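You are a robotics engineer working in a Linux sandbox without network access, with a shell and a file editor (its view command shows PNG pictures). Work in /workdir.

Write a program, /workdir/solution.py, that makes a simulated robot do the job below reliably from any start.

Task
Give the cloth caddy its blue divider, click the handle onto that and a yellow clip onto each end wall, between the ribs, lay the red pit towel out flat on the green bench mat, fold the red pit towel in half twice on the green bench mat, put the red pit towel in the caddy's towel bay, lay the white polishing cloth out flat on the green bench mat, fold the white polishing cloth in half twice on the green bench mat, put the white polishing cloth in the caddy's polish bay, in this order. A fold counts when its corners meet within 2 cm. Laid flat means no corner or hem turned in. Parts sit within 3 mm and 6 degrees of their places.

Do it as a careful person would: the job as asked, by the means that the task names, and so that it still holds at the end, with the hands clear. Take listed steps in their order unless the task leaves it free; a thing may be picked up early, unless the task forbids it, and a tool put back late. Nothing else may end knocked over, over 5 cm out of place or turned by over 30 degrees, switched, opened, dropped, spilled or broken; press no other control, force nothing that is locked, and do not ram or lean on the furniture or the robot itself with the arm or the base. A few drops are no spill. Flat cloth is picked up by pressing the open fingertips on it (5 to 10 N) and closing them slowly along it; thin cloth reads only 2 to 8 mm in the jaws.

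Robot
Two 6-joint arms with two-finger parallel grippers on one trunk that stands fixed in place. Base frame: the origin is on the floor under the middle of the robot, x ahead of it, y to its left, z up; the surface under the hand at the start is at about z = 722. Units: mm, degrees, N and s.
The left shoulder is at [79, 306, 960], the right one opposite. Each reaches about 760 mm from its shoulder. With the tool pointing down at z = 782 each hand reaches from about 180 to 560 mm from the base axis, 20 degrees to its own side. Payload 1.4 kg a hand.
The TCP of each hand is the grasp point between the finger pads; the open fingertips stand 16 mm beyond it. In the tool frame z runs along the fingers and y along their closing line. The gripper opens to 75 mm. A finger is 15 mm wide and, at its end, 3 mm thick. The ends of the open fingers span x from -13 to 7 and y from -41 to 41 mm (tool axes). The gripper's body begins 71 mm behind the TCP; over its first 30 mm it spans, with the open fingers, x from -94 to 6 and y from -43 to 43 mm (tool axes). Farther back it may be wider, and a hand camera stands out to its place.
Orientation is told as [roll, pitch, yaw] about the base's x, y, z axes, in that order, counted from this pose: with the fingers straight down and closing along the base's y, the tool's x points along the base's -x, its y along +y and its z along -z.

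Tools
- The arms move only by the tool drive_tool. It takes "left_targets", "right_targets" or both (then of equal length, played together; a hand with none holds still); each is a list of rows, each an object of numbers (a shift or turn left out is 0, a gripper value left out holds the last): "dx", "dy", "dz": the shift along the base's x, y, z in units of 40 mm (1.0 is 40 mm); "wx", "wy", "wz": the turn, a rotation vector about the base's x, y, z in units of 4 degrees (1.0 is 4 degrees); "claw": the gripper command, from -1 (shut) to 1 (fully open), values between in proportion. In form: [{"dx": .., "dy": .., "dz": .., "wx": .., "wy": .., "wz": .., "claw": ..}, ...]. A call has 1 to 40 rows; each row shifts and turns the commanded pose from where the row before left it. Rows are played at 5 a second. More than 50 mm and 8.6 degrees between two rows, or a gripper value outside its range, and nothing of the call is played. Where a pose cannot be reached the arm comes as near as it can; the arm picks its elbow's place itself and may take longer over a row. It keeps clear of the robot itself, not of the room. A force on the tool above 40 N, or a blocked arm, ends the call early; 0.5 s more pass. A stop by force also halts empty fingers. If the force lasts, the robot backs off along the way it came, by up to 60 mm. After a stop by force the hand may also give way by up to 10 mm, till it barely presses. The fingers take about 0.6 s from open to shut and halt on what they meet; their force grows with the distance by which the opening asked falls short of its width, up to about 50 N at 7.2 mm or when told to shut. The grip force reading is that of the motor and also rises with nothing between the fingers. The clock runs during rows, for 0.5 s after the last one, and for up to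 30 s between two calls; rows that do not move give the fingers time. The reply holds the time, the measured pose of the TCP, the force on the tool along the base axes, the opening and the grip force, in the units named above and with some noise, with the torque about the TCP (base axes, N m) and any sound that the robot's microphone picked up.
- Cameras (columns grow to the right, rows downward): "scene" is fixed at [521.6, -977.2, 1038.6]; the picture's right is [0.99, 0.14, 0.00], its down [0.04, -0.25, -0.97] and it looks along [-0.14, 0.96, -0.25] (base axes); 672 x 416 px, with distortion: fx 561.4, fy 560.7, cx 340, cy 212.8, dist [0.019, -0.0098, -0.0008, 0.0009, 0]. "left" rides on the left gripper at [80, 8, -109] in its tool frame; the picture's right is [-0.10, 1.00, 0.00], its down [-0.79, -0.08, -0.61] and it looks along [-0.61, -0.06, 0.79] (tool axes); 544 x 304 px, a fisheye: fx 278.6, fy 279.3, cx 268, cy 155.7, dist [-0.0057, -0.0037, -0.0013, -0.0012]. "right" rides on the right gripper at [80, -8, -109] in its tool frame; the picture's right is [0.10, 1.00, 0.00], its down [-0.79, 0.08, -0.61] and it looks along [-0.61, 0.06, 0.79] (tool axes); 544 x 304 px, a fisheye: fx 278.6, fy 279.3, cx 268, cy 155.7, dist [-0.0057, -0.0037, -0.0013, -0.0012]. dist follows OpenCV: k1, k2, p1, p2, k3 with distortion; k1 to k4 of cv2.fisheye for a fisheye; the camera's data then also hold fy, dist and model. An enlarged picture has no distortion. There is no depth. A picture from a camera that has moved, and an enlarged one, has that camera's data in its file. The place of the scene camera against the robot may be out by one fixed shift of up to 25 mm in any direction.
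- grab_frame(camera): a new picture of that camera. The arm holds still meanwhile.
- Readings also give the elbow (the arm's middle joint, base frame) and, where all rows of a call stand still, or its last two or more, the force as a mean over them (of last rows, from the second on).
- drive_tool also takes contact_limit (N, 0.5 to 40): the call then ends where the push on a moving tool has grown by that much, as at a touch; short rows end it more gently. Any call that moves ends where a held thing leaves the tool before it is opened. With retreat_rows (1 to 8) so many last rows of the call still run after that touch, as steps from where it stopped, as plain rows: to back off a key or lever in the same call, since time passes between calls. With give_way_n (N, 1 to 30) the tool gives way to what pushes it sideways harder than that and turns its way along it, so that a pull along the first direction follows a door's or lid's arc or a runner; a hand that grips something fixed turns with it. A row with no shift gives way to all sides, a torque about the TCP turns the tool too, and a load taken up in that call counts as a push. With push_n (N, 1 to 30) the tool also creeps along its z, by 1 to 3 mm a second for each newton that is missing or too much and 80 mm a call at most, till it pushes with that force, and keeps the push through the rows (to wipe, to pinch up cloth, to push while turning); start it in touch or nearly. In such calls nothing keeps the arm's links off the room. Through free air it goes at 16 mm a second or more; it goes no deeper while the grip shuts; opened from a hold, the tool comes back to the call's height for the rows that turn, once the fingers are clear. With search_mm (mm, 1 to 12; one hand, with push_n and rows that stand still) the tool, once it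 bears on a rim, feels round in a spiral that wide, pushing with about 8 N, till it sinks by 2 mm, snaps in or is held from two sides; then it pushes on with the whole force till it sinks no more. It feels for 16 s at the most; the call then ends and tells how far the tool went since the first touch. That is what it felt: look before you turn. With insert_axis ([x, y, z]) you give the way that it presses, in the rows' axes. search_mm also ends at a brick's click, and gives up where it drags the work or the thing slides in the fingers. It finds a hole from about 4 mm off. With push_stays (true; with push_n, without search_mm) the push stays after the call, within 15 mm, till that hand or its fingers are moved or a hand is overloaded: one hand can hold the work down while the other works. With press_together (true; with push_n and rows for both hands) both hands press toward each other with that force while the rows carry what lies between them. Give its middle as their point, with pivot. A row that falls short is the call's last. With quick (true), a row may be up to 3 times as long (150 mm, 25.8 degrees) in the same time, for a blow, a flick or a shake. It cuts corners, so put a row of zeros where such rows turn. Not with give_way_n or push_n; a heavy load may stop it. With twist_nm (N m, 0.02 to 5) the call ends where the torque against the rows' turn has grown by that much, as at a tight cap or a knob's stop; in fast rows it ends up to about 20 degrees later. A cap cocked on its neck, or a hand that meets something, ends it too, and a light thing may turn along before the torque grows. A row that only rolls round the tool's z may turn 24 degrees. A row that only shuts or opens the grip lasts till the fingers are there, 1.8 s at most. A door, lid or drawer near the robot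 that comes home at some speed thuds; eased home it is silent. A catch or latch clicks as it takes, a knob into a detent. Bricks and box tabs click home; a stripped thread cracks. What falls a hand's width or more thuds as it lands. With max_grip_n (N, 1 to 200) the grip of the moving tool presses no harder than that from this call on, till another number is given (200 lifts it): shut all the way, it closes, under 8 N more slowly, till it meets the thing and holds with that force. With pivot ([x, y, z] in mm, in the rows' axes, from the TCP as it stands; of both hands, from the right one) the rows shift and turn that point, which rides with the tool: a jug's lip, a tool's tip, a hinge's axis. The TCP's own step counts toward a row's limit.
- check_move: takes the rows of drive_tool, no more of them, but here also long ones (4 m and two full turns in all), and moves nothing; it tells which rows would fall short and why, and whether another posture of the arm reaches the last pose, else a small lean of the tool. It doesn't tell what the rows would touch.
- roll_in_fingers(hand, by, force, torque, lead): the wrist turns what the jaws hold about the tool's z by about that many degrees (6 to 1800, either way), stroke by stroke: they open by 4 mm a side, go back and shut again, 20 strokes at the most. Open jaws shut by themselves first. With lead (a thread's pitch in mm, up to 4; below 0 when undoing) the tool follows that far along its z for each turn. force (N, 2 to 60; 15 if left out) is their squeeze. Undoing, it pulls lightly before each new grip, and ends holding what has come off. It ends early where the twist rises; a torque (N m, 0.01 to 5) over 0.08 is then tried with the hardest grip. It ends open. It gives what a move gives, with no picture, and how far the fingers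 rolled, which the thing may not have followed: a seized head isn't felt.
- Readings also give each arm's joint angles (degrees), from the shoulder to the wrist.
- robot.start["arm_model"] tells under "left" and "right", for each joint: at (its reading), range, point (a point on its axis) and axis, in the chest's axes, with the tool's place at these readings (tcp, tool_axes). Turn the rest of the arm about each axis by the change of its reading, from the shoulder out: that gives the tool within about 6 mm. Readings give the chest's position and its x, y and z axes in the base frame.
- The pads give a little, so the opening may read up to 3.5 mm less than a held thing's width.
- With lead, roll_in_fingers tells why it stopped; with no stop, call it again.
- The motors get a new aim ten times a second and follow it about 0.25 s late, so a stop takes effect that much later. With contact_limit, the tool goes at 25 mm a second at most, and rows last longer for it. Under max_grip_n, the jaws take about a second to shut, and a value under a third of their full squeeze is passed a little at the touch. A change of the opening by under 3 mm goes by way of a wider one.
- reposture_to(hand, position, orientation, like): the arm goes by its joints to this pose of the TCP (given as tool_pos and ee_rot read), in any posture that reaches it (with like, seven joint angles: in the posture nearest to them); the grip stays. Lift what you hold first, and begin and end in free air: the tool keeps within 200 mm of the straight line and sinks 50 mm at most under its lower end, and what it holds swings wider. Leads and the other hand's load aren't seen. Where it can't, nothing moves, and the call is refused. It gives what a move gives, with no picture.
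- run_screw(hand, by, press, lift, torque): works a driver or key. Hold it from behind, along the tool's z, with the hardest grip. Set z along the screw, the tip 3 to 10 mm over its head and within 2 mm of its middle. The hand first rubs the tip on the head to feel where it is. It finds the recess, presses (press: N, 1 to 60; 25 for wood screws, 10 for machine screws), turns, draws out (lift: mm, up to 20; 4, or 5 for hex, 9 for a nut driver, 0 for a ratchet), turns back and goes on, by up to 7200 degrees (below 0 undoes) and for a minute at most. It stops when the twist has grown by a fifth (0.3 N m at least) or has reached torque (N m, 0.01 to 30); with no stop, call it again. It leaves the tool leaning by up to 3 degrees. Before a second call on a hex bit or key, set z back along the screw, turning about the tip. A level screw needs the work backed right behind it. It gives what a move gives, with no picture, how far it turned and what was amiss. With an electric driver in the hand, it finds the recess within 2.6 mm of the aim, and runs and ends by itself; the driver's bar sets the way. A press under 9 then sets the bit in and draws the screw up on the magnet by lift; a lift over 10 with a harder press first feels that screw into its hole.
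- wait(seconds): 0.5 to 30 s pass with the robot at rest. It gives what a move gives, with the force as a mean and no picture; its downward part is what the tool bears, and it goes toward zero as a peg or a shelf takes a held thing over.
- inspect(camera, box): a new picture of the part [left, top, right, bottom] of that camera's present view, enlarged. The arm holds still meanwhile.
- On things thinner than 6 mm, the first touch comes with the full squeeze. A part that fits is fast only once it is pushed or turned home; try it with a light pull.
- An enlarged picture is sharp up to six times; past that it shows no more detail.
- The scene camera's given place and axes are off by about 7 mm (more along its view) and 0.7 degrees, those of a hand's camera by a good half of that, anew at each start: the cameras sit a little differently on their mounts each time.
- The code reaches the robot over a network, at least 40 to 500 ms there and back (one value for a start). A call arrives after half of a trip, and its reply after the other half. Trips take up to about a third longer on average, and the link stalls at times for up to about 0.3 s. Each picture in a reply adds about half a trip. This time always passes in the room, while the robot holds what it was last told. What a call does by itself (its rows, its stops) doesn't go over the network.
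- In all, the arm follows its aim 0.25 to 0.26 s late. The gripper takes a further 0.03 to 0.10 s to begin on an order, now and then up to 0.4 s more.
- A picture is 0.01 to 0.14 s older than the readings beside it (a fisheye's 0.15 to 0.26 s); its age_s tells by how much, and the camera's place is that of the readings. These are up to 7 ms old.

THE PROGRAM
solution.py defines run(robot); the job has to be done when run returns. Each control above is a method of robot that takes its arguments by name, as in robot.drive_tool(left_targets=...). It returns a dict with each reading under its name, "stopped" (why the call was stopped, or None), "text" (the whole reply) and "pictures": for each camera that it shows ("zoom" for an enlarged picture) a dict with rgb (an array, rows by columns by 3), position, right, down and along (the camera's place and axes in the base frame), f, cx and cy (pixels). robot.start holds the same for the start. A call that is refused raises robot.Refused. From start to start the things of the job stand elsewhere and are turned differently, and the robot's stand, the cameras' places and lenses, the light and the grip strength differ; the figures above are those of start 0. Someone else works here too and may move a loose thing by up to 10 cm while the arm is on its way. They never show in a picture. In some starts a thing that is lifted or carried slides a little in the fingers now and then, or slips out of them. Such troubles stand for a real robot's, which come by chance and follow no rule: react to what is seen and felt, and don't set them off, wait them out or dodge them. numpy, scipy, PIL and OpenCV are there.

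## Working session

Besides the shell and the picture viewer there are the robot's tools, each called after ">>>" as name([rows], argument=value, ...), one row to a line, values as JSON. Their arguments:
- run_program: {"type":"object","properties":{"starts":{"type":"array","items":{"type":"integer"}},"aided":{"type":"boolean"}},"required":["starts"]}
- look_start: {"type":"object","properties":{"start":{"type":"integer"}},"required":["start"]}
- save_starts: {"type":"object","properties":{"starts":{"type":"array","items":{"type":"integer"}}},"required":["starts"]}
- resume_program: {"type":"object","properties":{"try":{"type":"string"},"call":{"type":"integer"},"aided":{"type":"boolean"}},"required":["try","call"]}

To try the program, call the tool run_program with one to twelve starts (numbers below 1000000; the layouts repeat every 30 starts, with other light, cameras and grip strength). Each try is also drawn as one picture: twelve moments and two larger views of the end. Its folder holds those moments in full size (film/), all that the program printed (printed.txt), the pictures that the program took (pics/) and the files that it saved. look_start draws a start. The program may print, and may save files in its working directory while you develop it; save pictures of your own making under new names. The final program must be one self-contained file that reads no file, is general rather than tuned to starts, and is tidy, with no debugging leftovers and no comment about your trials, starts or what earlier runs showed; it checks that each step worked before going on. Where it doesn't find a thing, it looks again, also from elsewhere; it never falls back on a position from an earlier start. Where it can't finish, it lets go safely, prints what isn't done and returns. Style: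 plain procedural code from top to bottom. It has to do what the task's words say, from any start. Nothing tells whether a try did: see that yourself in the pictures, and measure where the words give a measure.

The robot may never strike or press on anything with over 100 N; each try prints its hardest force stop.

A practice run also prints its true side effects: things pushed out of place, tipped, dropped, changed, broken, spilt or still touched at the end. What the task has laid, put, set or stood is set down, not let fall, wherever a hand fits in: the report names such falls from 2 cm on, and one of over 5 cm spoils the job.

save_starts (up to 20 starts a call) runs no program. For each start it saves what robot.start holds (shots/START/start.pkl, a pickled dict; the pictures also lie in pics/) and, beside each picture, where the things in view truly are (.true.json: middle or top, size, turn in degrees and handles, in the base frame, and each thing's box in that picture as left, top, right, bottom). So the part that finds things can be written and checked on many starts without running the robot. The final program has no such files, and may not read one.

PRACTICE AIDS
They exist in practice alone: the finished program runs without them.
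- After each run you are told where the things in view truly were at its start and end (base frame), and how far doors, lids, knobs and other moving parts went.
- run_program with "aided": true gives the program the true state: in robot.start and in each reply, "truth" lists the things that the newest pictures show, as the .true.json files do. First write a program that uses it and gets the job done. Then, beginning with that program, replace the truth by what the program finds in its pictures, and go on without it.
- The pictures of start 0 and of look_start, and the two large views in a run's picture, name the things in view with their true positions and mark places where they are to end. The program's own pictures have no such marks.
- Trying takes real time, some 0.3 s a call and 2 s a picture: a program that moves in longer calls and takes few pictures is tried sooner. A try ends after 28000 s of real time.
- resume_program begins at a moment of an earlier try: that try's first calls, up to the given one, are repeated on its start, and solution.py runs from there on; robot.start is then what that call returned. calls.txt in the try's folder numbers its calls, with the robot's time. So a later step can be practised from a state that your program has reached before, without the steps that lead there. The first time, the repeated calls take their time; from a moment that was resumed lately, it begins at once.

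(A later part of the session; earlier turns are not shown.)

```bash
cd /workdir; cat src/dbg.py src/e12.py src/y_begin.py; sed -n 660,720p src_015/d_cloth.py
```

```text
import pickle, time, os, threading, traceback, sys
cv2.setNumThreads(1)
np.set_printoptions(suppress=True,linewidth=200,precision=1,floatmode='fixed')
LOG=[];VIEWS=[];TRUTH={};T0=time.time()
START=int(os.getcwd().split('start')[-1].split('_')[0])
def log(*a):
    with open('log.txt','a') as f: print(len(LOG),*[round(x,2) if isinstance(x,float) else {k:round(float(y),2) for k,y in x.items()} if isinstance(x,dict) else x for x in a],file=f)
class Spy:
    def __init__(s,robot): s.r=robot;s.start=robot.start;s.Refused=robot.Refused;s.note(robot.start)
    def note(s,r):
        for n in {t['name'] for t in r.get('truth',[])}: TRUTH[n]=[t for t in r['truth'] if t['name']==n]
    def __getattr__(s,name):
        def f(**k):
            t=time.time();r=getattr(s.r,name)(**k);s.note(r)
            d={a:b for a,b in r.items() if a!='pictures'}
            who='>'.join(x.name for x in traceback.extract_stack()[:-1] if x.name in globals() and x.name not in('run','main','play','look'))
            LOG.append((name,k,d,dict(S['command']),who,time.time()-t,{h:goal(h) for h in SIDE},S['calibration'].copy()))
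            if 'left_tool_pos' in r:
                x=[l for l in r['text'].split('\n') if l and not l.startswith(('left_','right_','chest','time','left joints','right joints','stops so'))]
                if x and not all('mean' in l for l in x): log('TEXT',who,x)
            return r
        return f
def note(*a): log(*a)
NAMES={'clip':'yellow label clip','handle':'carrying handle','divider':'blue divider'}
def true_part(name,near):
    c=TRUTH['cloth caddy'][0];C=(np.array(c['centre'])*FLAT,yaw(c['yaw']+90))
    t=min(TRUTH[NAMES[name]],key=lambda t:length(local(C,t['centre'])-near))
    return local(C,t['centre']),t['yaw']-c['yaw']-90,t.get('tilt')
def note_part(views,name,pose,share):
    for v in views: v.setdefault('parts',[]).append((name,pose))
    q=compose(invert(frame('caddy')),pose);x=[q[0]]
    if NAMES[name] in TRUTH: p,a,t=true_part(name,q[0]);x=['err',q[0]-p,wrap(bearing(q[1][:,0])-a,180),'tilt',t,np.degrees(np.arccos(min(1,q[1][2,2])))]
    log('fit',name,share,*x)
def note_truth(what,name,seat,felt):
    x=[]
    if NAMES[name] in TRUTH: p,a,t=true_part(name,seat[0]);x=['true',p-seat[0],wrap(a-90,180),t]
    log(what,name,'felt',felt,*x)
def note_carries(cs):
    for c in cs: log('carry',c['hand'],c['name'],'cost',c['cost'],'w',c['width'],'tilt',np.degrees(np.arcsin(-c['grip'][1][2,0])),place(c['grip'],TIP),c['target'][0])
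_look=look
def look(hand,box=AHEAD):
    v=_look(hand,box);v['call']=len(LOG);v['who']=LOG[-1][4];v['gap']=opening(hand);v['tools']={h:tool(h) for h in SIDE}
    flush();VIEWS.append(v);return v
def flush():
    for i,v in enumerate(VIEWS):
        if 'rgb' in v and i<len(VIEWS)-2: VIEWS[i]={a:b for a,b in v.items() if a not in('rgb','hidden')}
    if VIEWS: VIEWS[-1].setdefault('cal',S['calibration'].copy())
def dump():
    flush();pickle.dump((LOG,[{a:b for a,b in v.items() if a not in('rgb','hidden')} for v in VIEWS],{k:v for k,v in S.items() if k not in('robot','reply')}),open('log.pkl','wb'))
def run(robot):
    def dog(): log('WATCHDOG'); dump(); os._exit(3)
    t=threading.Timer(LIMIT,dog); t.daemon=True; t.start()
    try: main(Spy(robot))
    except Exception: log('EXC',traceback.format_exc()[-700:])
    finally: log('END sim',S['reply']['time_s'],'real',time.time()-T0,'cpu',time.process_time()); dump(); t.cancel()
def offset(): return frame('caddy')[0]-np.array(TRUTH['cloth caddy'][0]['centre'])*FLAT
def own(cloth): return np.array(TRUTH[cloth['name']][0]['own_corners'])+offset()
def note_cloth(cloth,what):
    S['robot'].grab_frame(camera='scene');log_cloth(cloth,what)
def log_cloth(cloth,what):
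    t=TRUTH[cloth['name']][0];c=own(cloth)
    log(what,'open',t['lies_open'],'top',t['top_z'],'own',(c-on_mat(0,0)).round().astype(int).tolist(),'d',[int(length((c[i]-c[j])*FLAT)) for i,j in((0,1),(1,2),(2,3),(3,0),(0,2),(1,3))])
def note_shape(cloth,shape):
    S['cloth']=cloth;c,s=four_sides(shape);shape['view']['cloth']=dict(cloth,own=own(cloth),outline=shape['outline'],truth=TRUTH[cloth['name']][0]);shape['view']['pinches']=S['pinched']=[]
    log('SHAPE',shape['open'],shape['whole'],'stray',float(s),sides_of(c));log_cloth(cloth,'  true')
RNG=np.random.default_rng(START)
def rel(p): return (np.array(p)-on_mat(0,0)).round().astype(int).tolist()
def note_pressed(*a): pass
def note_scene(): S['robot'].grab_frame(camera='scene')
def note_pinch(what,ps):
    if what=='shut': S['pinched']+=[(p['inner'],p['outer']) for p in ps]
    for p in ps:
        h=p['hand'];o=unit((p['outer']-p['inner'])*FLAT);d=tips(h)-p['inner']
        if what=='shut': log(what,h,'open',opening(h),'tilt',round(np.degrees(np.arccos(min(1,-p['pose'][1][2,2])))),'dir',round(bearing(o)),'off',np.array([d@o,np.cross(o,d)[2],tips(h)[2]-724]),'Fz',S['reply'][h+'_wrist_force'][2],S['reply'][h+'_grasp_force'])
    if what!='shut': log(what,[opening(p['hand']) for p in ps],rel(own(S['cloth'])))
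def note_held(what,ps,*a): log(what,[(rel(tips(p['hand'])),opening(p['hand'])) for p in ps],'own',rel(own(S['cloth'])),*a)
def note_tips(cloth,ts):
    c=own(cloth)
    for t in ts:
        d=length((c-t['point'])*FLAT);t['id']=int(d.argmin()) if d.min()<24 else -1
    log('tips',[(t['id'],round(float(t['likeness']),1)) for t in ts])
def note_pair(a,b):
    return V.get('oracle',0)*((a['id']>=0)+(b['id']>=0)+2*(min(a['id'],b['id'])>=0 and (a['id']-b['id'])%2)-1)
def note_style(p,line):
    o=unit(p['outer']-p['inner']);w={'along':line,'across':np.cross(line,UP),'diag':p['inward'],'trans':np.cross(p['inward'],UP)}[V['style']]
    return 5*(1-(o@w)**2)
def note_attempt(n,shape):
    if 'draw' in V: V['draw'](n,shape)
def restore(robot,run,call):
    L,_,st=pickle.load(open(f'/workdir/runs/{run}/log.pkl','rb'));S.clear();S.update(st);e=L[call-1]
    k=max(i for i in range(call) if 'left_tool_pos' in L[i][2])
    for x in L[:call]: robot.note(x[2])
    S.update(robot=robot,reply=L[k][2],command=dict(e[3]),calibration=e[7].copy(),queue={h:[] for h in SIDE},pinched=[],held={})
    S['reply']=robot.wait(seconds=0.5)
    for h in SIDE:
        c=S['command'][h];forget_command(h);S['command'][h]=c;S['claw'][h]=opening(h)
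def oc(cloth): return np.array(TRUTH[cloth['name']][0]['own_corners'])
def note_wipe(ps):
    S['pinched']+=[(p['inner'],p['inner']+p['stroke']) for p in ps];log('wipe',[(p['hand'][0],rel(p['inner'])[:2],p['stroke'][:2].round().tolist(),round(np.degrees(np.arccos(min(1,-p['pose'][1][2,2]))))) for p in ps])
def gaps_now(cloth,n):
    c=oc(cloth);d=length((c[:,None]-c)*FLAT)
    return d.max() if n==2 else min(max(d[0,1],d[2,3]),max(d[1,2],d[3,0]))
def note_stroke(n,rests,strokes): log('  rest',n,*[np.array([rests[h]@unit(strokes[h]),np.cross(unit(strokes[h]),rests[h])[2],tips(h)[2]-724]) for h in rests])
MOCK='mock' in os.getcwd()
def note_hems(cloth,top,bot):
    u=unit((top[2]-top[0])*FLAT);B=np.c_[np.cross(u,UP),u];o=own(cloth);est=(bot-top)@B;tr=[]
    T=sorted(V['T'],key=lambda i:o[i]@u);Bo=sorted(set(range(4))-set(T),key=lambda i:o[i]@u);V['order']=[T[0],Bo[0],Bo[1],T[1]]
    for k,t,b in zip((0,2),T,Bo):
        tr.append((o[b]-o[t])@B)
        if V.get('hybrid') and not MOCK: top[k,:2]=o[t,:2];bot[k,:2]=o[b,:2]
    if V.get('hybrid') and not MOCK: bot[1]+=u*((tr[0][1]+tr[1][1])/2-est[1,1])/2
    if MOCK: V['mockn']=V.get('mockn',0)+1;top[:]=bot-np.outer([[25,20,12],[5,15,5],[5,V['margin'],5]][(V['mockn']-1)%3],B[:,0])
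    log('HEMS est',*est,'true',*tr)
LIMIT=2150
class Late(Exception): pass
def late(t):
    if time.time()-T0>t or S['reply']['time_s']>t*.5: raise Late()
def draw(n,shape):
    late(1600)
    V['span'],V['beyond']=[(44,0),(56,0)][RNG.integers(2)]
    V['press'],V['share']=[(2,1),(2,-1)][RNG.integers(2)];S['squeeze']=int(RNG.choice([12,22,200]))
    log('--- op',n,S['reply']['time_s'],*[V[k] for k in('span','share')],S['squeeze'])
def stow_variant(real):
    V['stow']=RNG.choice(['mid','loose','crease']);V['at']=30 if V['stow']=='mid' else 45
    V['press'],V['share'],V['on']=0,.5,6;S['squeeze']=int(RNG.choice([14,25]))
    log('===== stow',S['reply']['time_s'],'real' if real else 'trial',V['stow'],S['squeeze'])
def stack(cloth,m,w,what):
    shape=see_cloth(cloth,m,4);c=four_sides(shape,w)[0];look_closer(shape,(2*c[3]+c.mean(0))/3,85)
    o=own(cloth)[V['order']];B=np.c_[w,np.cross(w,UP)];q=(o-V.setdefault('o0',o[1]))@B
    log('STACK',what,'gap',round(gaps_now(cloth,2)),*q.round().astype(int),'z',(o[:,2]-724).round().astype(int),TRUTH[cloth['name']][0]['lies_open']);return shape,o,q
def do(cloth,last):
    V.update(tries=12,draw=draw,hybrid=True);S['cloth']=cloth;shape=see_cloth(cloth,on_mat(70,-250))
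    for round_ in range(4):
        if round_:
            late(1500);V['span']=44;log('===== unfold',S['reply']['time_s']);shape=see_cloth(cloth,work_spot())
            if shape['open']<.7: drag_out(cloth,shape,on_mat(90,-160));shape=see_cloth(cloth,work_spot())
        try: shape=lay_flat(cloth,shape);log('FLAT')
        except RuntimeError as e:
            log(e);shape=see_cloth(cloth,work_spot())
            if shape['open']<.93: continue
        red=cloth['colour']=='red';k=(START//2+last+round_)%6
        hem=(['margin','both','margin','both','margin','both'] if red else ['margin','both','margin','margin','margin','margin'])[k]
        V.update(overlap=4.5,tilt=-9,wipe=RNG.choice([4,7]),span2=66,hem=hem,short=4 if hem=='margin' and k<3 else -3,brush=30,jog=RNG.choice([2,5]),margin=10)
        S['squeeze']=int(RNG.choice([14,25]))
        late(1800);log('===== fold',cloth['colour'],S['reply']['time_s'],hem,{k:V[k] for k in('short','wipe','jog')},S['squeeze'])
        way=frame('mat')[1]@yaw(155)[:,0];mid=on_mat(np.clip(395-frame('mat')[0][0],-38,5),12);V['T']=list(np.argsort(own(cloth)[:,0])[2:])
        if not first_fold(cloth,shape,mid,way): continue
        got=square_up(cloth,mid,-way)
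        if not got: continue
        late(1950);V['brush']=8;log('===== fold2',S['reply']['time_s'])
        w=yaw(16)[:,0];m2=mid+[0,10,0];V['loose']=3;V.pop('o0',0)
        if not second_fold(cloth,*got,m2,-w): continue
        shape,o,q=stack(cloth,m2,w,'fold')
        if gaps_now(cloth,2)>75 and not MOCK: continue
        for i in range(5):
            late(2020);rec=q.max(0)-q[3];over=np.array([q[j]-q[k] for j in range(4) for k in range(j)]).max(0)
            if i<2 or over.max()>7:
                k=i if i<2 else int(over.argmax());depth=np.clip(np.ptp(q[:,k])+6,14,45);even_out(shape,w,k,depth);what='jog%d %d'%(k,depth)
            elif rec.max()>8:
                k=int(rec.argmax());out=np.cross(w,UP);what='wipe%d %d'%(k,rec[k]+12)
                draw_along([at_height(o[3]-20*(w+out),MAT_TOP+3.5*cloth['layer'])],min(rec[k]+12,35)*[w,out][k],V['wipe'])
            else: break
            shape,o,q=stack(cloth,m2,w,what)
        note_scene()
        if time.time()-T0<1850 and last:
            stow_variant(False);m2=on_mat(-20,20);stow(cloth,shape,w,m2);shape=see_cloth(cloth,m2,4)
            w=yaw(45)@unit((own(cloth).mean(0)-shape['middle'])*FLAT) if not MOCK else w
        late(2040);stow_variant(True);bay=place(frame('caddy'),[BAY[cloth['bay']],0,FLOOR]);stow(cloth,shape,w,bay)
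        park('right');travel('left',sight_pose('left',bay,260),75);stagger();look('left');note_cloth(cloth,'stowed')
        return True
def main(robot):
    begin(robot);survey()
    S['holder']=((on_mat(190,75,30),np.eye(3)),np.array([30.,180,64]))
    S['fitted']=[((np.array([0,0,746.]),yaw(90)),PLATE),((np.array([0,0,777.]),yaw(90)),TAB),((np.array([0,0,788.]),yaw(90)),SIZE['handle'])]
    jobs=[POLISHER,TOWEL][::1 if START%2 else -1]
    try:
        if do(jobs[0],False): late(1400);do(jobs[1],True)
    except Late: log('LATE')
def begin(robot):
    S.clear()
    S.update(robot=robot, reply=robot.start, command={}, goal={}, lead={}, trim={}, push={}, fitted=[], held={}, snaps=0, squeeze=200, adrift=set(),
             queue={hand: [] for hand in SIDE}, calibration=np.r_[ARM_GUESS, ARM_GUESS, np.zeros(6)],
             covariance=np.diag(np.r_[ARM_SPREAD, ARM_SPREAD, np.ones(6)] ** 2))
    S['claw'] = {hand: opening(hand) for hand in SIDE}
    S['mount'] = {hand: compose(invert(reading(hand)), picture_pose(robot.start['pictures'][hand])) for hand in SIDE}
    S['lens'] = {key: robot.start['pictures']['right'][key] for key in ('f', 'cx', 'cy')}
    for hand in SIDE:
        forget_command(hand)


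    cost, pinches = best_pair(*options)
    note('fold pair', cost)
    if not pinches or not pinch_up(pinches, True):
        return
    half, drop = length(tips('left') - tips('right')) / 2 + 1, cloth['side'] / 2 - pinches[0]['gap'] / 2 + 4
    lead = middle + way * (drop - cloth['side'] / 4) + (8 + 2 * thickness) * UP
    shift_hands(SIDE, (drop - 10) * UP, 22)
    if lay({pinch['hand']: (lead + SIDE[pinch['hand']] * half * swing @ line, swing @ pinch['pose'][1]) for pinch in pinches}, way, drop + 3, 60):
        note_held('placed', pinches)
        drop_cloth(list(SIDE), 22 + 2 * thickness, 32 * way)


def edge_pinches(hand, point, inward, thickness):
    """The ways to pinch up all layers at a point of the outline."""
    outer = at_height(point + V['from'] * inward, MAT_TOP + thickness * (V['from'] > 0))
    inner = at_height(point + V['bite'] * inward, MAT_TOP + thickness * (1 if V['from'] > 0 else 0.45))
    return [dict(touch, inward=inward, shift=1, force=V['force4']) for touch in touches(hand, inner, outer)]


def fold_over(cloth, shape, way):
    """Pinches up the middle of a strip's end and carries it over to the other end."""
    corners, _ = four_sides(shape, way)
    start, target = (corners[1] + corners[2]) / 2, (corners[0] + corners[3]) / 2
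    way = unit(target - start)
    start, target = start + 12 * np.cross(way, UP), target + 12 * np.cross(way, UP)
    pinch = cheapest(cloth, edge_pinches('right', start, way, 2 * cloth['layer']))
    if not pinch_up([pinch]):
        return
    start, end = tips('right') - 14 * UP, target - V['bite'] * way + (22 + 2 * cloth['layer']) * UP
    for angle in np.radians([30, 60, 90, 120, 150, 180]):
        share = (1 - np.cos(angle)) / 2
        carry_cloth({'right': (start + share * (end - start) + 0.37 * length(end - start) * np.sin(angle) * UP,
                               turn(np.cross(UP, way) * 50 * share) @ upright(pinch['pose'][1]))}, 20)
    if carried(['right']):
        note_held('placed', [pinch])
        drop_cloth(['right'], away=40 * way)


def stow(cloth, shape, way, bay):
    """Pinches up the folded cloth by its loose edges and lays it into its bay. Way: from the last fold to the loose edges."""
    corners, _ = four_sides(shape, way)
    middle, options, thickness = corners.mean(0), [], 4 * cloth['layer']
    loose = V['loose']
    inward = unit(middle - corners[loose]) if V['stow'] == 'diag' else unit(corners[1] + corners[2] - corners[0] - corners[3])
    point = corners[loose] + 12 * inward * (V['from'] > 0) if V['stow'] == 'diag' else corners[loose] + V['at'] * unit(corners[3 - loose] - corners[loose])
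    if V['stow'] == 'crease':
        point, inward = corners[1 + loose // 3] + V['at'] * unit(corners[3 - loose] - corners[loose]), -inward
    for hand in SIDE:
        found = edge_pinches(hand, point, inward, thickness)
        for side in (1, -1):
            for pinch in sorted((pinch for pinch in found if pinch['side'] == side), key=lambda pinch: pinch['cost'])[:4:3]:
                for quarter in (0, 90, -90, 180):
                    swing = yaw(quarter + wrap(bearing(frame('caddy')[1][:, 0]) - bearing(corners[0] - corners[1]), 90))
                    end = bay + swing @ ((pinch['inner'] - middle) * FLAT) + (12 + 0.7 * thickness) * UP, swing @ pinch['pose'][1]
                    if length(turn_vector(leaning(hand, *end)[1] @ end[1].T)) < 50:
                        poses, cost = roomy({hand: end}, 50, False)
                        cost += length(turn_vector(end[1].T @ poses[hand][1]) * [1, 1, 2]) / 3
                        options.append((cost + abs(quarter) / 30 + 3 * pinch['cost'], pinch, end, -swing @ inward))
    if not options:
        raise RuntimeError(f"the folded {cloth['name']} lies out of reach")
    cost, pinch, (point, rotation), onward = min(options, key=lambda option: option[0])
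```

```bash
cd /workdir; cat src/b_*.py
```

```text
# ---------------------------------------------------------------- pictures

WIDE, AHEAD, BELOW, FINGERS = [60, 0, 484, 200], [90, 0, 454, 200], [90, 0, 454, 60], [170, 60, 370, 260]
MAT_TOP, FLOOR, RIM = TABLE + 2, TABLE + 4, TABLE + 44
MAT, CADDY, LABEL = np.array([320.0, 330.0, 2.0]), np.array([358.0, 178.0, 43.6]), np.array([42.0, 120.0, 0.0])


def finger_points(gap, side, margin=0.0):
    """Points on one finger, in the tool frame."""
    points = []
    for z in np.r_[16 + margin, 12:-36:-4, -45, -57, -66]:
        thickness = np.interp(-z, [-16, 13, 57], [3, 6, 24])
        for x in np.linspace(7 + margin, -6 - margin - (16 - z), 6):
            points += [[x, side * (gap / 2 + y), z] for y in (-margin, thickness / 2, thickness + margin)]
    return np.array(points)


def box_corners(size, centre=(0, 0, 0)):
    return np.array([[x, y, z] for x in (-0.5, 0.5) for y in (-0.5, 0.5) for z in (-0.5, 0.5)]) * size + centre


def project(view, points):
    seen = local(view['camera'], points)
    return seen[..., :2] / np.maximum(seen[..., 2:], 1) * view['f'] + view['centre']


def cover(view, points):
    """The pixels that a convex body covers."""
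    mask = np.zeros(view['rgb'].shape[:2], np.uint8)
    cv2.fillConvexPoly(mask, cv2.convexHull(np.clip(project(view, points), -9999, 9999).round().astype(np.int32)), 1)
    return mask > 0


def camera_mount(hand, errors):
    return S['mount'][hand][0] + errors[6:9], turn(errors[9:12]) @ S['mount'][hand][1]


def camera_pose(view, errors):
    return compose(true_pose(view['hand'], view['read'], errors), camera_mount(view['hand'], errors))


def picture_pose(picture):
    u, _, v = np.linalg.svd(np.column_stack([picture['right'], picture['down'], picture['along']]))
    return np.array(picture['position'], float), u @ v


def look(hand, box=AHEAD):
    """Takes an undistorted picture with a hand's camera."""
    if S['queue'][hand]:
        pause(hand, 1)
    play()
    renew_commands()
    picture = S['robot'].inspect(camera=hand, box=box)['pictures']['zoom']
    view = {'hand': hand, 'rgb': np.asarray(picture['rgb'], np.float32), 'f': picture['f'],
            'centre': np.array([picture['cx'], picture['cy']]) - 0.4,
            'read': compose(picture_pose(picture), invert(S['mount'][hand]))}
    view['camera'] = camera_pose(view, errors_of(hand))
    view['tool'] = true_pose(hand, view['read'], errors_of(hand))
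    view['hidden'] = cover(view, place(view['tool'], box_corners([100, 130, 40], [-42, 0, -82])))
    for side in (-1, 1):
        view['hidden'] |= cover(view, place(view['tool'], finger_points(opening(hand), side, 1.2)))
    return view


def blanked(view, boxes):
    """A copy of a view in which what some boxes cover counts as hidden."""
    hidden = view['hidden'].copy()
    for pose, size in boxes:
        corners = place(pose, box_corners(size + 3))
        if local(view['camera'], corners)[:, 2].min() > 10:
            hidden |= cover(view, corners)
    return dict(view, hidden=hidden)


def paler(hue, among):
    """Above zero where a hue is much weaker than in the pixels that show it clearly."""
    clear = hue[among & (hue > 0.26)]
    return (np.median(clear) if len(clear) > 500 else 0.45) - 0.2 - hue


def tint(view, name):
    """A picture that is above zero on things of one colour, with NaN where the hand is in the way."""
    red, green, blue = view['rgb'].transpose(2, 0, 1)
    light = (red + green + blue) / 3 + 10
    around = cv2.blur(light, (61, 61))
    value = {'green': lambda: np.minimum(green - red - 0.15 * light, green - blue) / around,
             'not green': lambda: np.minimum(0.2 - (green - red) / light, 0.2),
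             'grey': lambda: 1.5 * (0.12 * light - green + blue) / around,
             'dark': lambda: 0.6 - 0.8 * light / around,
             'black': lambda: np.log(60 / light),
             'wood': lambda: np.minimum(red - green, green - blue - 0.18 * light) / around,
             'yellow': lambda: np.minimum(np.minimum(green - 0.4 * red - 0.6 * blue - 0.27 * light, 2 * red - 1.7 * green) / light, 0.2),
             'blue': lambda: np.minimum(np.minimum(green - red - 0.4 * light, 2 * blue - 1.9 * green) / light, 0.25),
             'red': lambda: (red - 1.5 * green + 0.5 * blue - 0.3 * light) / around,
             'white': lambda: np.min([paler((green - red) / light, green > blue), paler((red - blue) / light, green > 0.7 * red), light / 70 - 1], 0)}[name]()
    value[view['hidden']] = np.nan
    return value


def sample(image, pixels):
    pixels = pixels.astype(np.float32)
    return cv2.remap(image, pixels[..., 0], pixels[..., 1], cv2.INTER_LINEAR, borderValue=(np.nan,) * 3)


def ground(centre, radius, step):
    """A level square grid of points; rows run along y and columns along x."""
    x, y = np.meshgrid(*[np.arange(-radius, radius + step / 2, step)] * 2)
    return np.dstack([x, y, 0 * x]) + centre


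def find_rectangle(evidence, grid, size, border):
    """The pose of the rectangle that best holds positive evidence with negative evidence around it, and its score."""
    step = grid[0, 1, 0] - grid[0, 0, 0]
    patch = ground(np.zeros(3), step * int((length(size[:2]) / 2 + border) / step + 1), step)
    evidence = np.nan_to_num(evidence).astype(np.float32)
    best = None, -1.0
    for angle in np.arange(-90, 90, 3 if size[0] > 100 else 6):
        beyond = (np.abs(patch @ yaw(angle))[..., :2] - size[:2] / 2).max(axis=2)
        inside, ring = beyond < 0, (beyond >= 0) & (beyond < border)
        score = cv2.filter2D(evidence, -1, np.float32(0.6 * inside / inside.sum() - 0.4 * ring / ring.sum()), borderType=cv2.BORDER_CONSTANT)
        _, top, _, (column, row) = cv2.minMaxLoc(score)
        if top > best[1]:
            best = (grid[row, column], yaw(angle)), top
    return best


def box_edges(size, centre, margin, spacing, top_only=False):
    """Points along a box's edges: for each its place and the normals of the two faces that meet there."""
    axes, edges = np.eye(3), []
    for along, first, second in ((1, 0, 2), (0, 1, 2)) + (() if top_only else ((2, 0, 1),)):
        half = size[along] / 2 - margin
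        for one in (-axes[first], axes[first]):
            for other in ((UP,) if top_only else (-axes[second], axes[second])):
                for offset in np.linspace(-half, half, int(2 * half / spacing) + 1):
                    edges.append([centre + (one + other) * size / 2 + offset * axes[along], one, other])
    return np.array(edges)


def placed_edges(pose, edges):
    edges = edges @ pose[1].T
    edges[:, 0] += pose[0]
    return edges


def find_edges(view, image, edges, span, outermost=False):
    """Looks across each edge for the steepest outward fall of the image. Gives which were found, where, and the normals."""
    pixels = project(view, edges[:, 0])
    normals = unit(project(view, edges[:, 0] + np.cross(edges[:, 1], edges[:, 2])) - pixels)[:, ::-1] * [1, -1]
    normals *= np.sign(((project(view, edges[:, 0] + edges[:, 1]) - pixels) * normals).sum(1))[:, None]
    offsets = np.arange(-span - 2, span + 2.1, 0.5)
    profile = sample(image, pixels[:, None] + normals[:, None] * offsets[:, None])
    fall = np.nan_to_num(profile[:, :-4] - profile[:, 4:])
    border = np.nancumsum(np.clip(10 * profile, -0.5, 1), axis=1).argmax(1)
    if outermost:
        fall[np.abs(offsets[2:-2] - offsets[border, None]) > 4] = 0
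    peak, each = fall[:, 1:-1].argmax(1) + 1, np.arange(len(edges))
    before, top, after = fall[each, peak - 1], fall[each, peak], fall[each, peak + 1]
    offset = offsets[peak + 2] + 0.25 * (before - after) / np.minimum(before - 2 * top + after, -1e-9)
    found = (top > 0.17) & (before > 0) & (after > 0) & (top >= before) & (top >= after)
    return found, pixels + normals * offset[:, None], normals


def misfit(view, points, pixels, normals):
    """How far points project from pixels along the normals, and the gradient of that by the points' places."""
    seen = local(view['camera'], points)
    slope = np.c_[normals, -(normals * seen[:, :2]).sum(1) / seen[:, 2]] * view['f'] / seen[:, 2:]
    return ((project(view, points) - pixels) * normals).sum(1), slope @ view['camera'][1].T


def by_motion(points, gradient, pivot):
    """The gradient by a shift and a turn of all points about a pivot."""
    return np.c_[gradient, np.radians(np.cross(points - pivot, gradient))]


def weights(residual, scale):
    return 0.2 / (1 + (residual / scale) ** 2) ** 2 / scale ** 2


def narrowing(span):
    return [(width, 0.45 * width - 0.75) for width in (45, 32, 20, 12, 7, 4, 3) if width <= span]


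# ---------------------------------------------------------------- the mat, the caddy and the arms' errors

def frame(name, calibration=None):
    """The pose of the mat's or the caddy's middle, at floor level."""
    x, y, angle = (S['calibration'] if calibration is None else calibration)[SLOT[name]]
    return np.array([x, y, 0.0]), yaw(angle)


def set_frame(name, pose):
    slot = SLOT[name]
    S['calibration'][slot] = pose[0][0], pose[0][1], bearing(pose[1][:, 0])
    S['covariance'][slot, :] = S['covariance'][:, slot] = 0
    S['covariance'][slot, slot] = np.diag([400.0, 400.0, 25.0])


def fitted_parts():
    """The boxes (pose, size) of what has been put on or into the caddy."""
    return [(compose(frame('caddy'), pose), size) for pose, size in S['fitted']]


def loosen(name, distance):
    """Allows for the mat or the caddy having moved by about a distance."""
    S['covariance'][SLOT[name], SLOT[name]] += np.diag([distance, distance, distance / 3]) ** 2


LANDMARKS = [('mat', 'green', box_edges(MAT, (TABLE + 1) * UP, 15, 6, True)),
             ('caddy', 'grey', box_edges(CADDY, (TABLE + CADDY[2] / 2) * UP, 12, 6, True)),
             ('caddy', 'dark', np.vstack([box_edges(LABEL, np.array([x, 0, FLOOR + 0.6]), 3, 3, True) for x in (-69, 109)]))]


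def sight_crossing(view, points, z):
    """Where the lines of sight to the points pass a height."""
    sight = view['camera'][0] - points
    return points + sight * (z - points[..., 2:]) / sight[..., 2:]


def over_caddy(view, points, z, margin):
    return (np.abs(local(frame('caddy'), sight_crossing(view, points, z))[..., :2]) < CADDY[:2] / 2 + margin).all(-1)


def in_sight(view, colour, edges):
    if colour == 'green':
        return ~(over_caddy(view, edges[:, 0], RIM, 6) | over_caddy(view, edges[:, 0], RIM - 20, 6))
    if colour == 'grey':
        return ((view['camera'][0] - edges[:, 0]) * edges[:, 1]).sum(1) < -10
    return over_caddy(view, edges[:, 0], RIM, -9)


def motion_between(first, second):
    return np.r_[second[0] - first[0], turn_vector(second[1] @ first[1].T)]


def view_spread(view):
    """The covariance of the camera's shift and turn that the play in the joints leaves open."""
    hand = view['hand']
    cameras = [compose(forward(hand, inverse(hand, view['read']) + step), S['mount'][hand]) for step in np.eye(7, 6, -1) * RATTLE]
    motions = np.array([motion_between(cameras[0], camera) for camera in cameras[1:]])
    return motions.T @ motions + np.diag([0.3] * 3 + [0.08] * 3) ** 2


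def locate(view, span=12, names=('caddy', 'mat'), least=0.5):
    """Fits the calibration to the edges of the mat, the caddy and its labels.

    Tells whether at least a share of the first named one's edges fit; if not, nothing is changed."""
    slot, count = SLOT[view['hand']], len(S['calibration'])
    prior = np.r_[S['calibration'], np.zeros(6)]  # the last six: what this one view is off by besides
    certainty = np.linalg.inv(block_diag(S['covariance'], view_spread(view)))
    camera = camera_pose(view, prior[slot])
    moves = np.c_[np.zeros((6, count)), np.eye(6)]
    for index, step in enumerate(np.eye(21) * 0.01):
        moves[:, slot.start + index] = motion_between(camera, camera_pose(view, prior[slot] + step)) / 0.01
    held = [(compose(view['tool'], invert(carry['grip'])), carry['size']) for hand, carry in S['held'].items() if hand == view['hand']]
    free = blanked(view, fitted_parts() + held)
    landmarks = [(name, colour, edges, tint(free, colour)) for name, colour, edges in LANDMARKS if name in names]
    state, first_guess = prior.copy(), camera
    view['camera'] = camera
    for width, scale in narrowing(span):
        matches, shown = [], dict.fromkeys(names, 8)
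        for name, colour, edges, image in landmarks:
            placed = placed_edges(frame(name, state), edges)
            visible = in_sight(view, colour, placed) & np.isfinite(sample(image, project(view, placed[:, :1]))[:, 0])
            found, pixels, normals = find_edges(view, image, placed, width, colour == 'dark' and width > 4)
            found &= visible
            matches.append((name, edges[found, 0], pixels[found], normals[found]))
            shown[name] += visible.sum()
        for _ in range(3):
            normal, pull, fitting = certainty.copy(), certainty @ (state - prior), dict.fromkeys(names, 8)
            for name, points, pixels, normals in matches:
                points = place(frame(name, state), points)
                residual, gradient = misfit(view, points, pixels, normals)
                jacobian = -by_motion(points, gradient, view['camera'][0]) @ moves
                jacobian[:, SLOT[name]] = by_motion(points, gradient, frame(name, state)[0])[:, [0, 1, 5]]
                weighted = jacobian.T * weights(residual, scale)
                normal, pull = normal + weighted @ jacobian, pull + weighted @ residual
                fitting[name] += (np.abs(residual) < 1.2).sum()
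            state -= np.linalg.solve(normal, pull)
            camera = camera_pose(view, state[slot])
            view['camera'] = camera[0] + state[-6:-3], turn(state[-3:]) @ camera[1]
    fits = fitting[names[0]] >= least * shown[names[0]]
    note('locate', {name: fitting[name] / shown[name] for name in names}, (state - prior)[42:48])
    if fits:
        S['calibration'], S['covariance'] = state[:count], np.linalg.inv(normal)[:count, :count]
    else:
        view['camera'] = first_guess
    view['tool'] = compose(view['camera'], invert(camera_mount(view['hand'], errors_of(view['hand']))))
    return fits


def fingertip_pixel(view, near):
    """The topmost point of the dark finger that reaches up to about a pixel, or None."""
    left, top = np.maximum(near.astype(int) - 70, 0)
    window = cv2.GaussianBlur(view['rgb'], (0, 0), 0.8)[top:top + 170, left:left + 140]
    vividness = window.max(2) - window.min(2) + 0.2 * window[..., 1]
    _, labels, stats, _ = cv2.connectedComponentsWithStats(np.uint8(vividness < np.percentile(vividness, [2, 65]).mean()))
    if len(stats) < 2:
        return None
    rows, columns = np.nonzero(labels == 1 + stats[1:, cv2.CC_STAT_AREA].argmax())
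    return np.array([left + columns[rows < rows.min() + 4].mean(), top + rows.min() - 0.5]) if rows.min() > 1 else None


def measure_fingertips(hand):
    """Fixes the camera's place on the hand from where the open fingertips show against the mat."""
    for x, y, height in ((-40, 50, 230), (-70, 90, 200), (0, 60, 200)):
        travel(hand, sight_pose(hand, place(frame('mat'), [x, y, MAT_TOP]), height, slant=0.58), 75)
        view, slot = look(hand, FINGERS), SLOT[hand]
        ends = [[6.6, side * (opening(hand) / 2 + 0.8), 15.7] for side in (-1, 1)]
        shown = np.array([project(dict(view, camera=camera_mount(hand, errors_of(hand) + step)), ends) for step in np.eye(22, 21, -1) * 0.01])
        seen = [fingertip_pixel(view, pixel) for pixel in shown[0]]
        if any(pixel is None for pixel in seen):
            continue
        surprise, jacobian = (seen - shown[0]).ravel(), np.zeros((4, len(S['calibration'])))
        jacobian[:, slot] = (shown[1:] - shown[0]).reshape(21, 4).T / 0.01
        weight = np.linalg.inv(jacobian @ S['covariance'] @ jacobian.T + np.eye(4) * 0.5)
        note('fingertips', surprise, surprise @ weight @ surprise)
        if surprise @ weight @ surprise < 40:
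            gain = S['covariance'] @ jacobian.T @ weight
            S['calibration'], S['covariance'] = S['calibration'] + gain @ surprise, S['covariance'] - gain @ jacobian @ S['covariance']
            return
    raise RuntimeError(f'the {hand} fingertips do not show against the mat')


def find_landmark(name, views):
    """Finds the mat or the caddy in views from high above the bench."""
    size, colour = (MAT, 'green') if name == 'mat' else (CADDY, 'grey')
    grid = ground(np.array([480, 0, TABLE + size[2]]), 520, 5)
    evidence = sum(np.nan_to_num(np.sign(sample(tint(view, colour), project(view, grid)))) for view in views)
    wood = np.any([sample(tint(view, 'wood'), project(view, grid)) > 0 for view in views], axis=0)
    bench = np.zeros(wood.shape, np.uint8)
    if wood.any():
        cv2.fillConvexPoly(bench, cv2.convexHull(cv2.findNonZero(np.uint8(wood))), 1)
    pose, score = find_rectangle(np.sign(evidence) * bench, grid, size, 20)
    if score > 0.5:
        set_frame(name, (pose[0], yaw(wrap(bearing(pose[1][:, 0]), 90 if name == 'mat' else 180))))
    return score > 0.5


def parking(hand):
    return reach(hand, np.array([270.0, 330.0, 930.0] if hand == 'left' else [245.0, -430.0, 950.0]))


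def park(hand):
    travel(hand, parking(hand))


def change_to(hand):
    """Takes the other hand out of this one's way."""
    park('left' if hand == 'right' else 'right')
    play()


def sight_pose(hand, point, height, spin=0, least_tilt=0, slant=0.2):
    """A pose whose camera, at a height over a point, sees it at a slant to the fingers' direction (the tips are at 0.58)."""
    poses = []
    for tilt in range(least_tilt, 62, 2):
        rotation = yaw(outward(hand, point)) @ turn([0, -tilt, 0]) @ yaw(spin) @ DOWN
        sight = rotation @ [-slant, 0, 1]
        poses.append((point + sight * height / min(sight[2], -0.3) - rotation @ S['mount'][hand][0], rotation))
        if reserve(hand, poses[-1]) > 4:
            return poses[-1]
    return max(poses, key=lambda pose: reserve(hand, pose))


def calibrate_on(hand, name, stances, refind):
    """Looks at the mat or the caddy in each stance (height, spin, tilt), until the model fits what the camera sees."""
    fitted = 0
    for stance in stances + [(340, 25, 0), (340, -25, 0)]:
        travel(hand, sight_pose(hand, at_height(frame(name)[0], TABLE), *stance))
        view = look(hand, WIDE)
        if refind and not fitted and not find_landmark(name, [view]):
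            continue
        if locate(view, 45, (name,), 0.6):
            fitted += 1
        if fitted == len(stances):
            return
    raise RuntimeError(f'the {name} does not show as expected')


def caddy_in_place(view):
    """Fits the caddy in a view. If it is not about where it was, finds it anew from above and says so."""
    loosen('caddy', 1)
    if locate(view, 12, least=0.7):
        return True
    loosen('caddy', 4)
    if locate(view, 32, least=0.55) or locate(view, 12, least=0.35):
        return True
    calibrate_on(view['hand'], 'caddy', [(340, 0, 0)], True)
    return False


def survey():
    """Finds the mat and the caddy, and calibrates both arms and cameras on them."""
    views = []
    for x, y, tilt in ((370, 170, 9), (330, 260, 3), (430, 120, 27)):
        plan_together({hand: reach(hand, np.array([x, y * SIDE[hand], 1030.0]), tilt) for hand in SIDE}, claw=75)
        views += [look(hand, WIDE) for hand in SIDE]
        if find_landmark('mat', views) and find_landmark('caddy', views):
            break
    else:
        raise RuntimeError('the mat and the caddy were not both found')
    park('left')
    measure_fingertips('right')
    calibrate_on('right', 'mat', [(340, 0, 0), (340, 70, 0), (340, -70, 0), (200, 0, 36)], True)
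    change_to('left')
    measure_fingertips('left')
    calibrate_on('left', 'mat', [(340, 0, 0)], False)
    calibrate_on('left', 'caddy', [(340, 0, 0), (340, -70, 0), (340, 70, 0), (190, 20, 40)], True)
```

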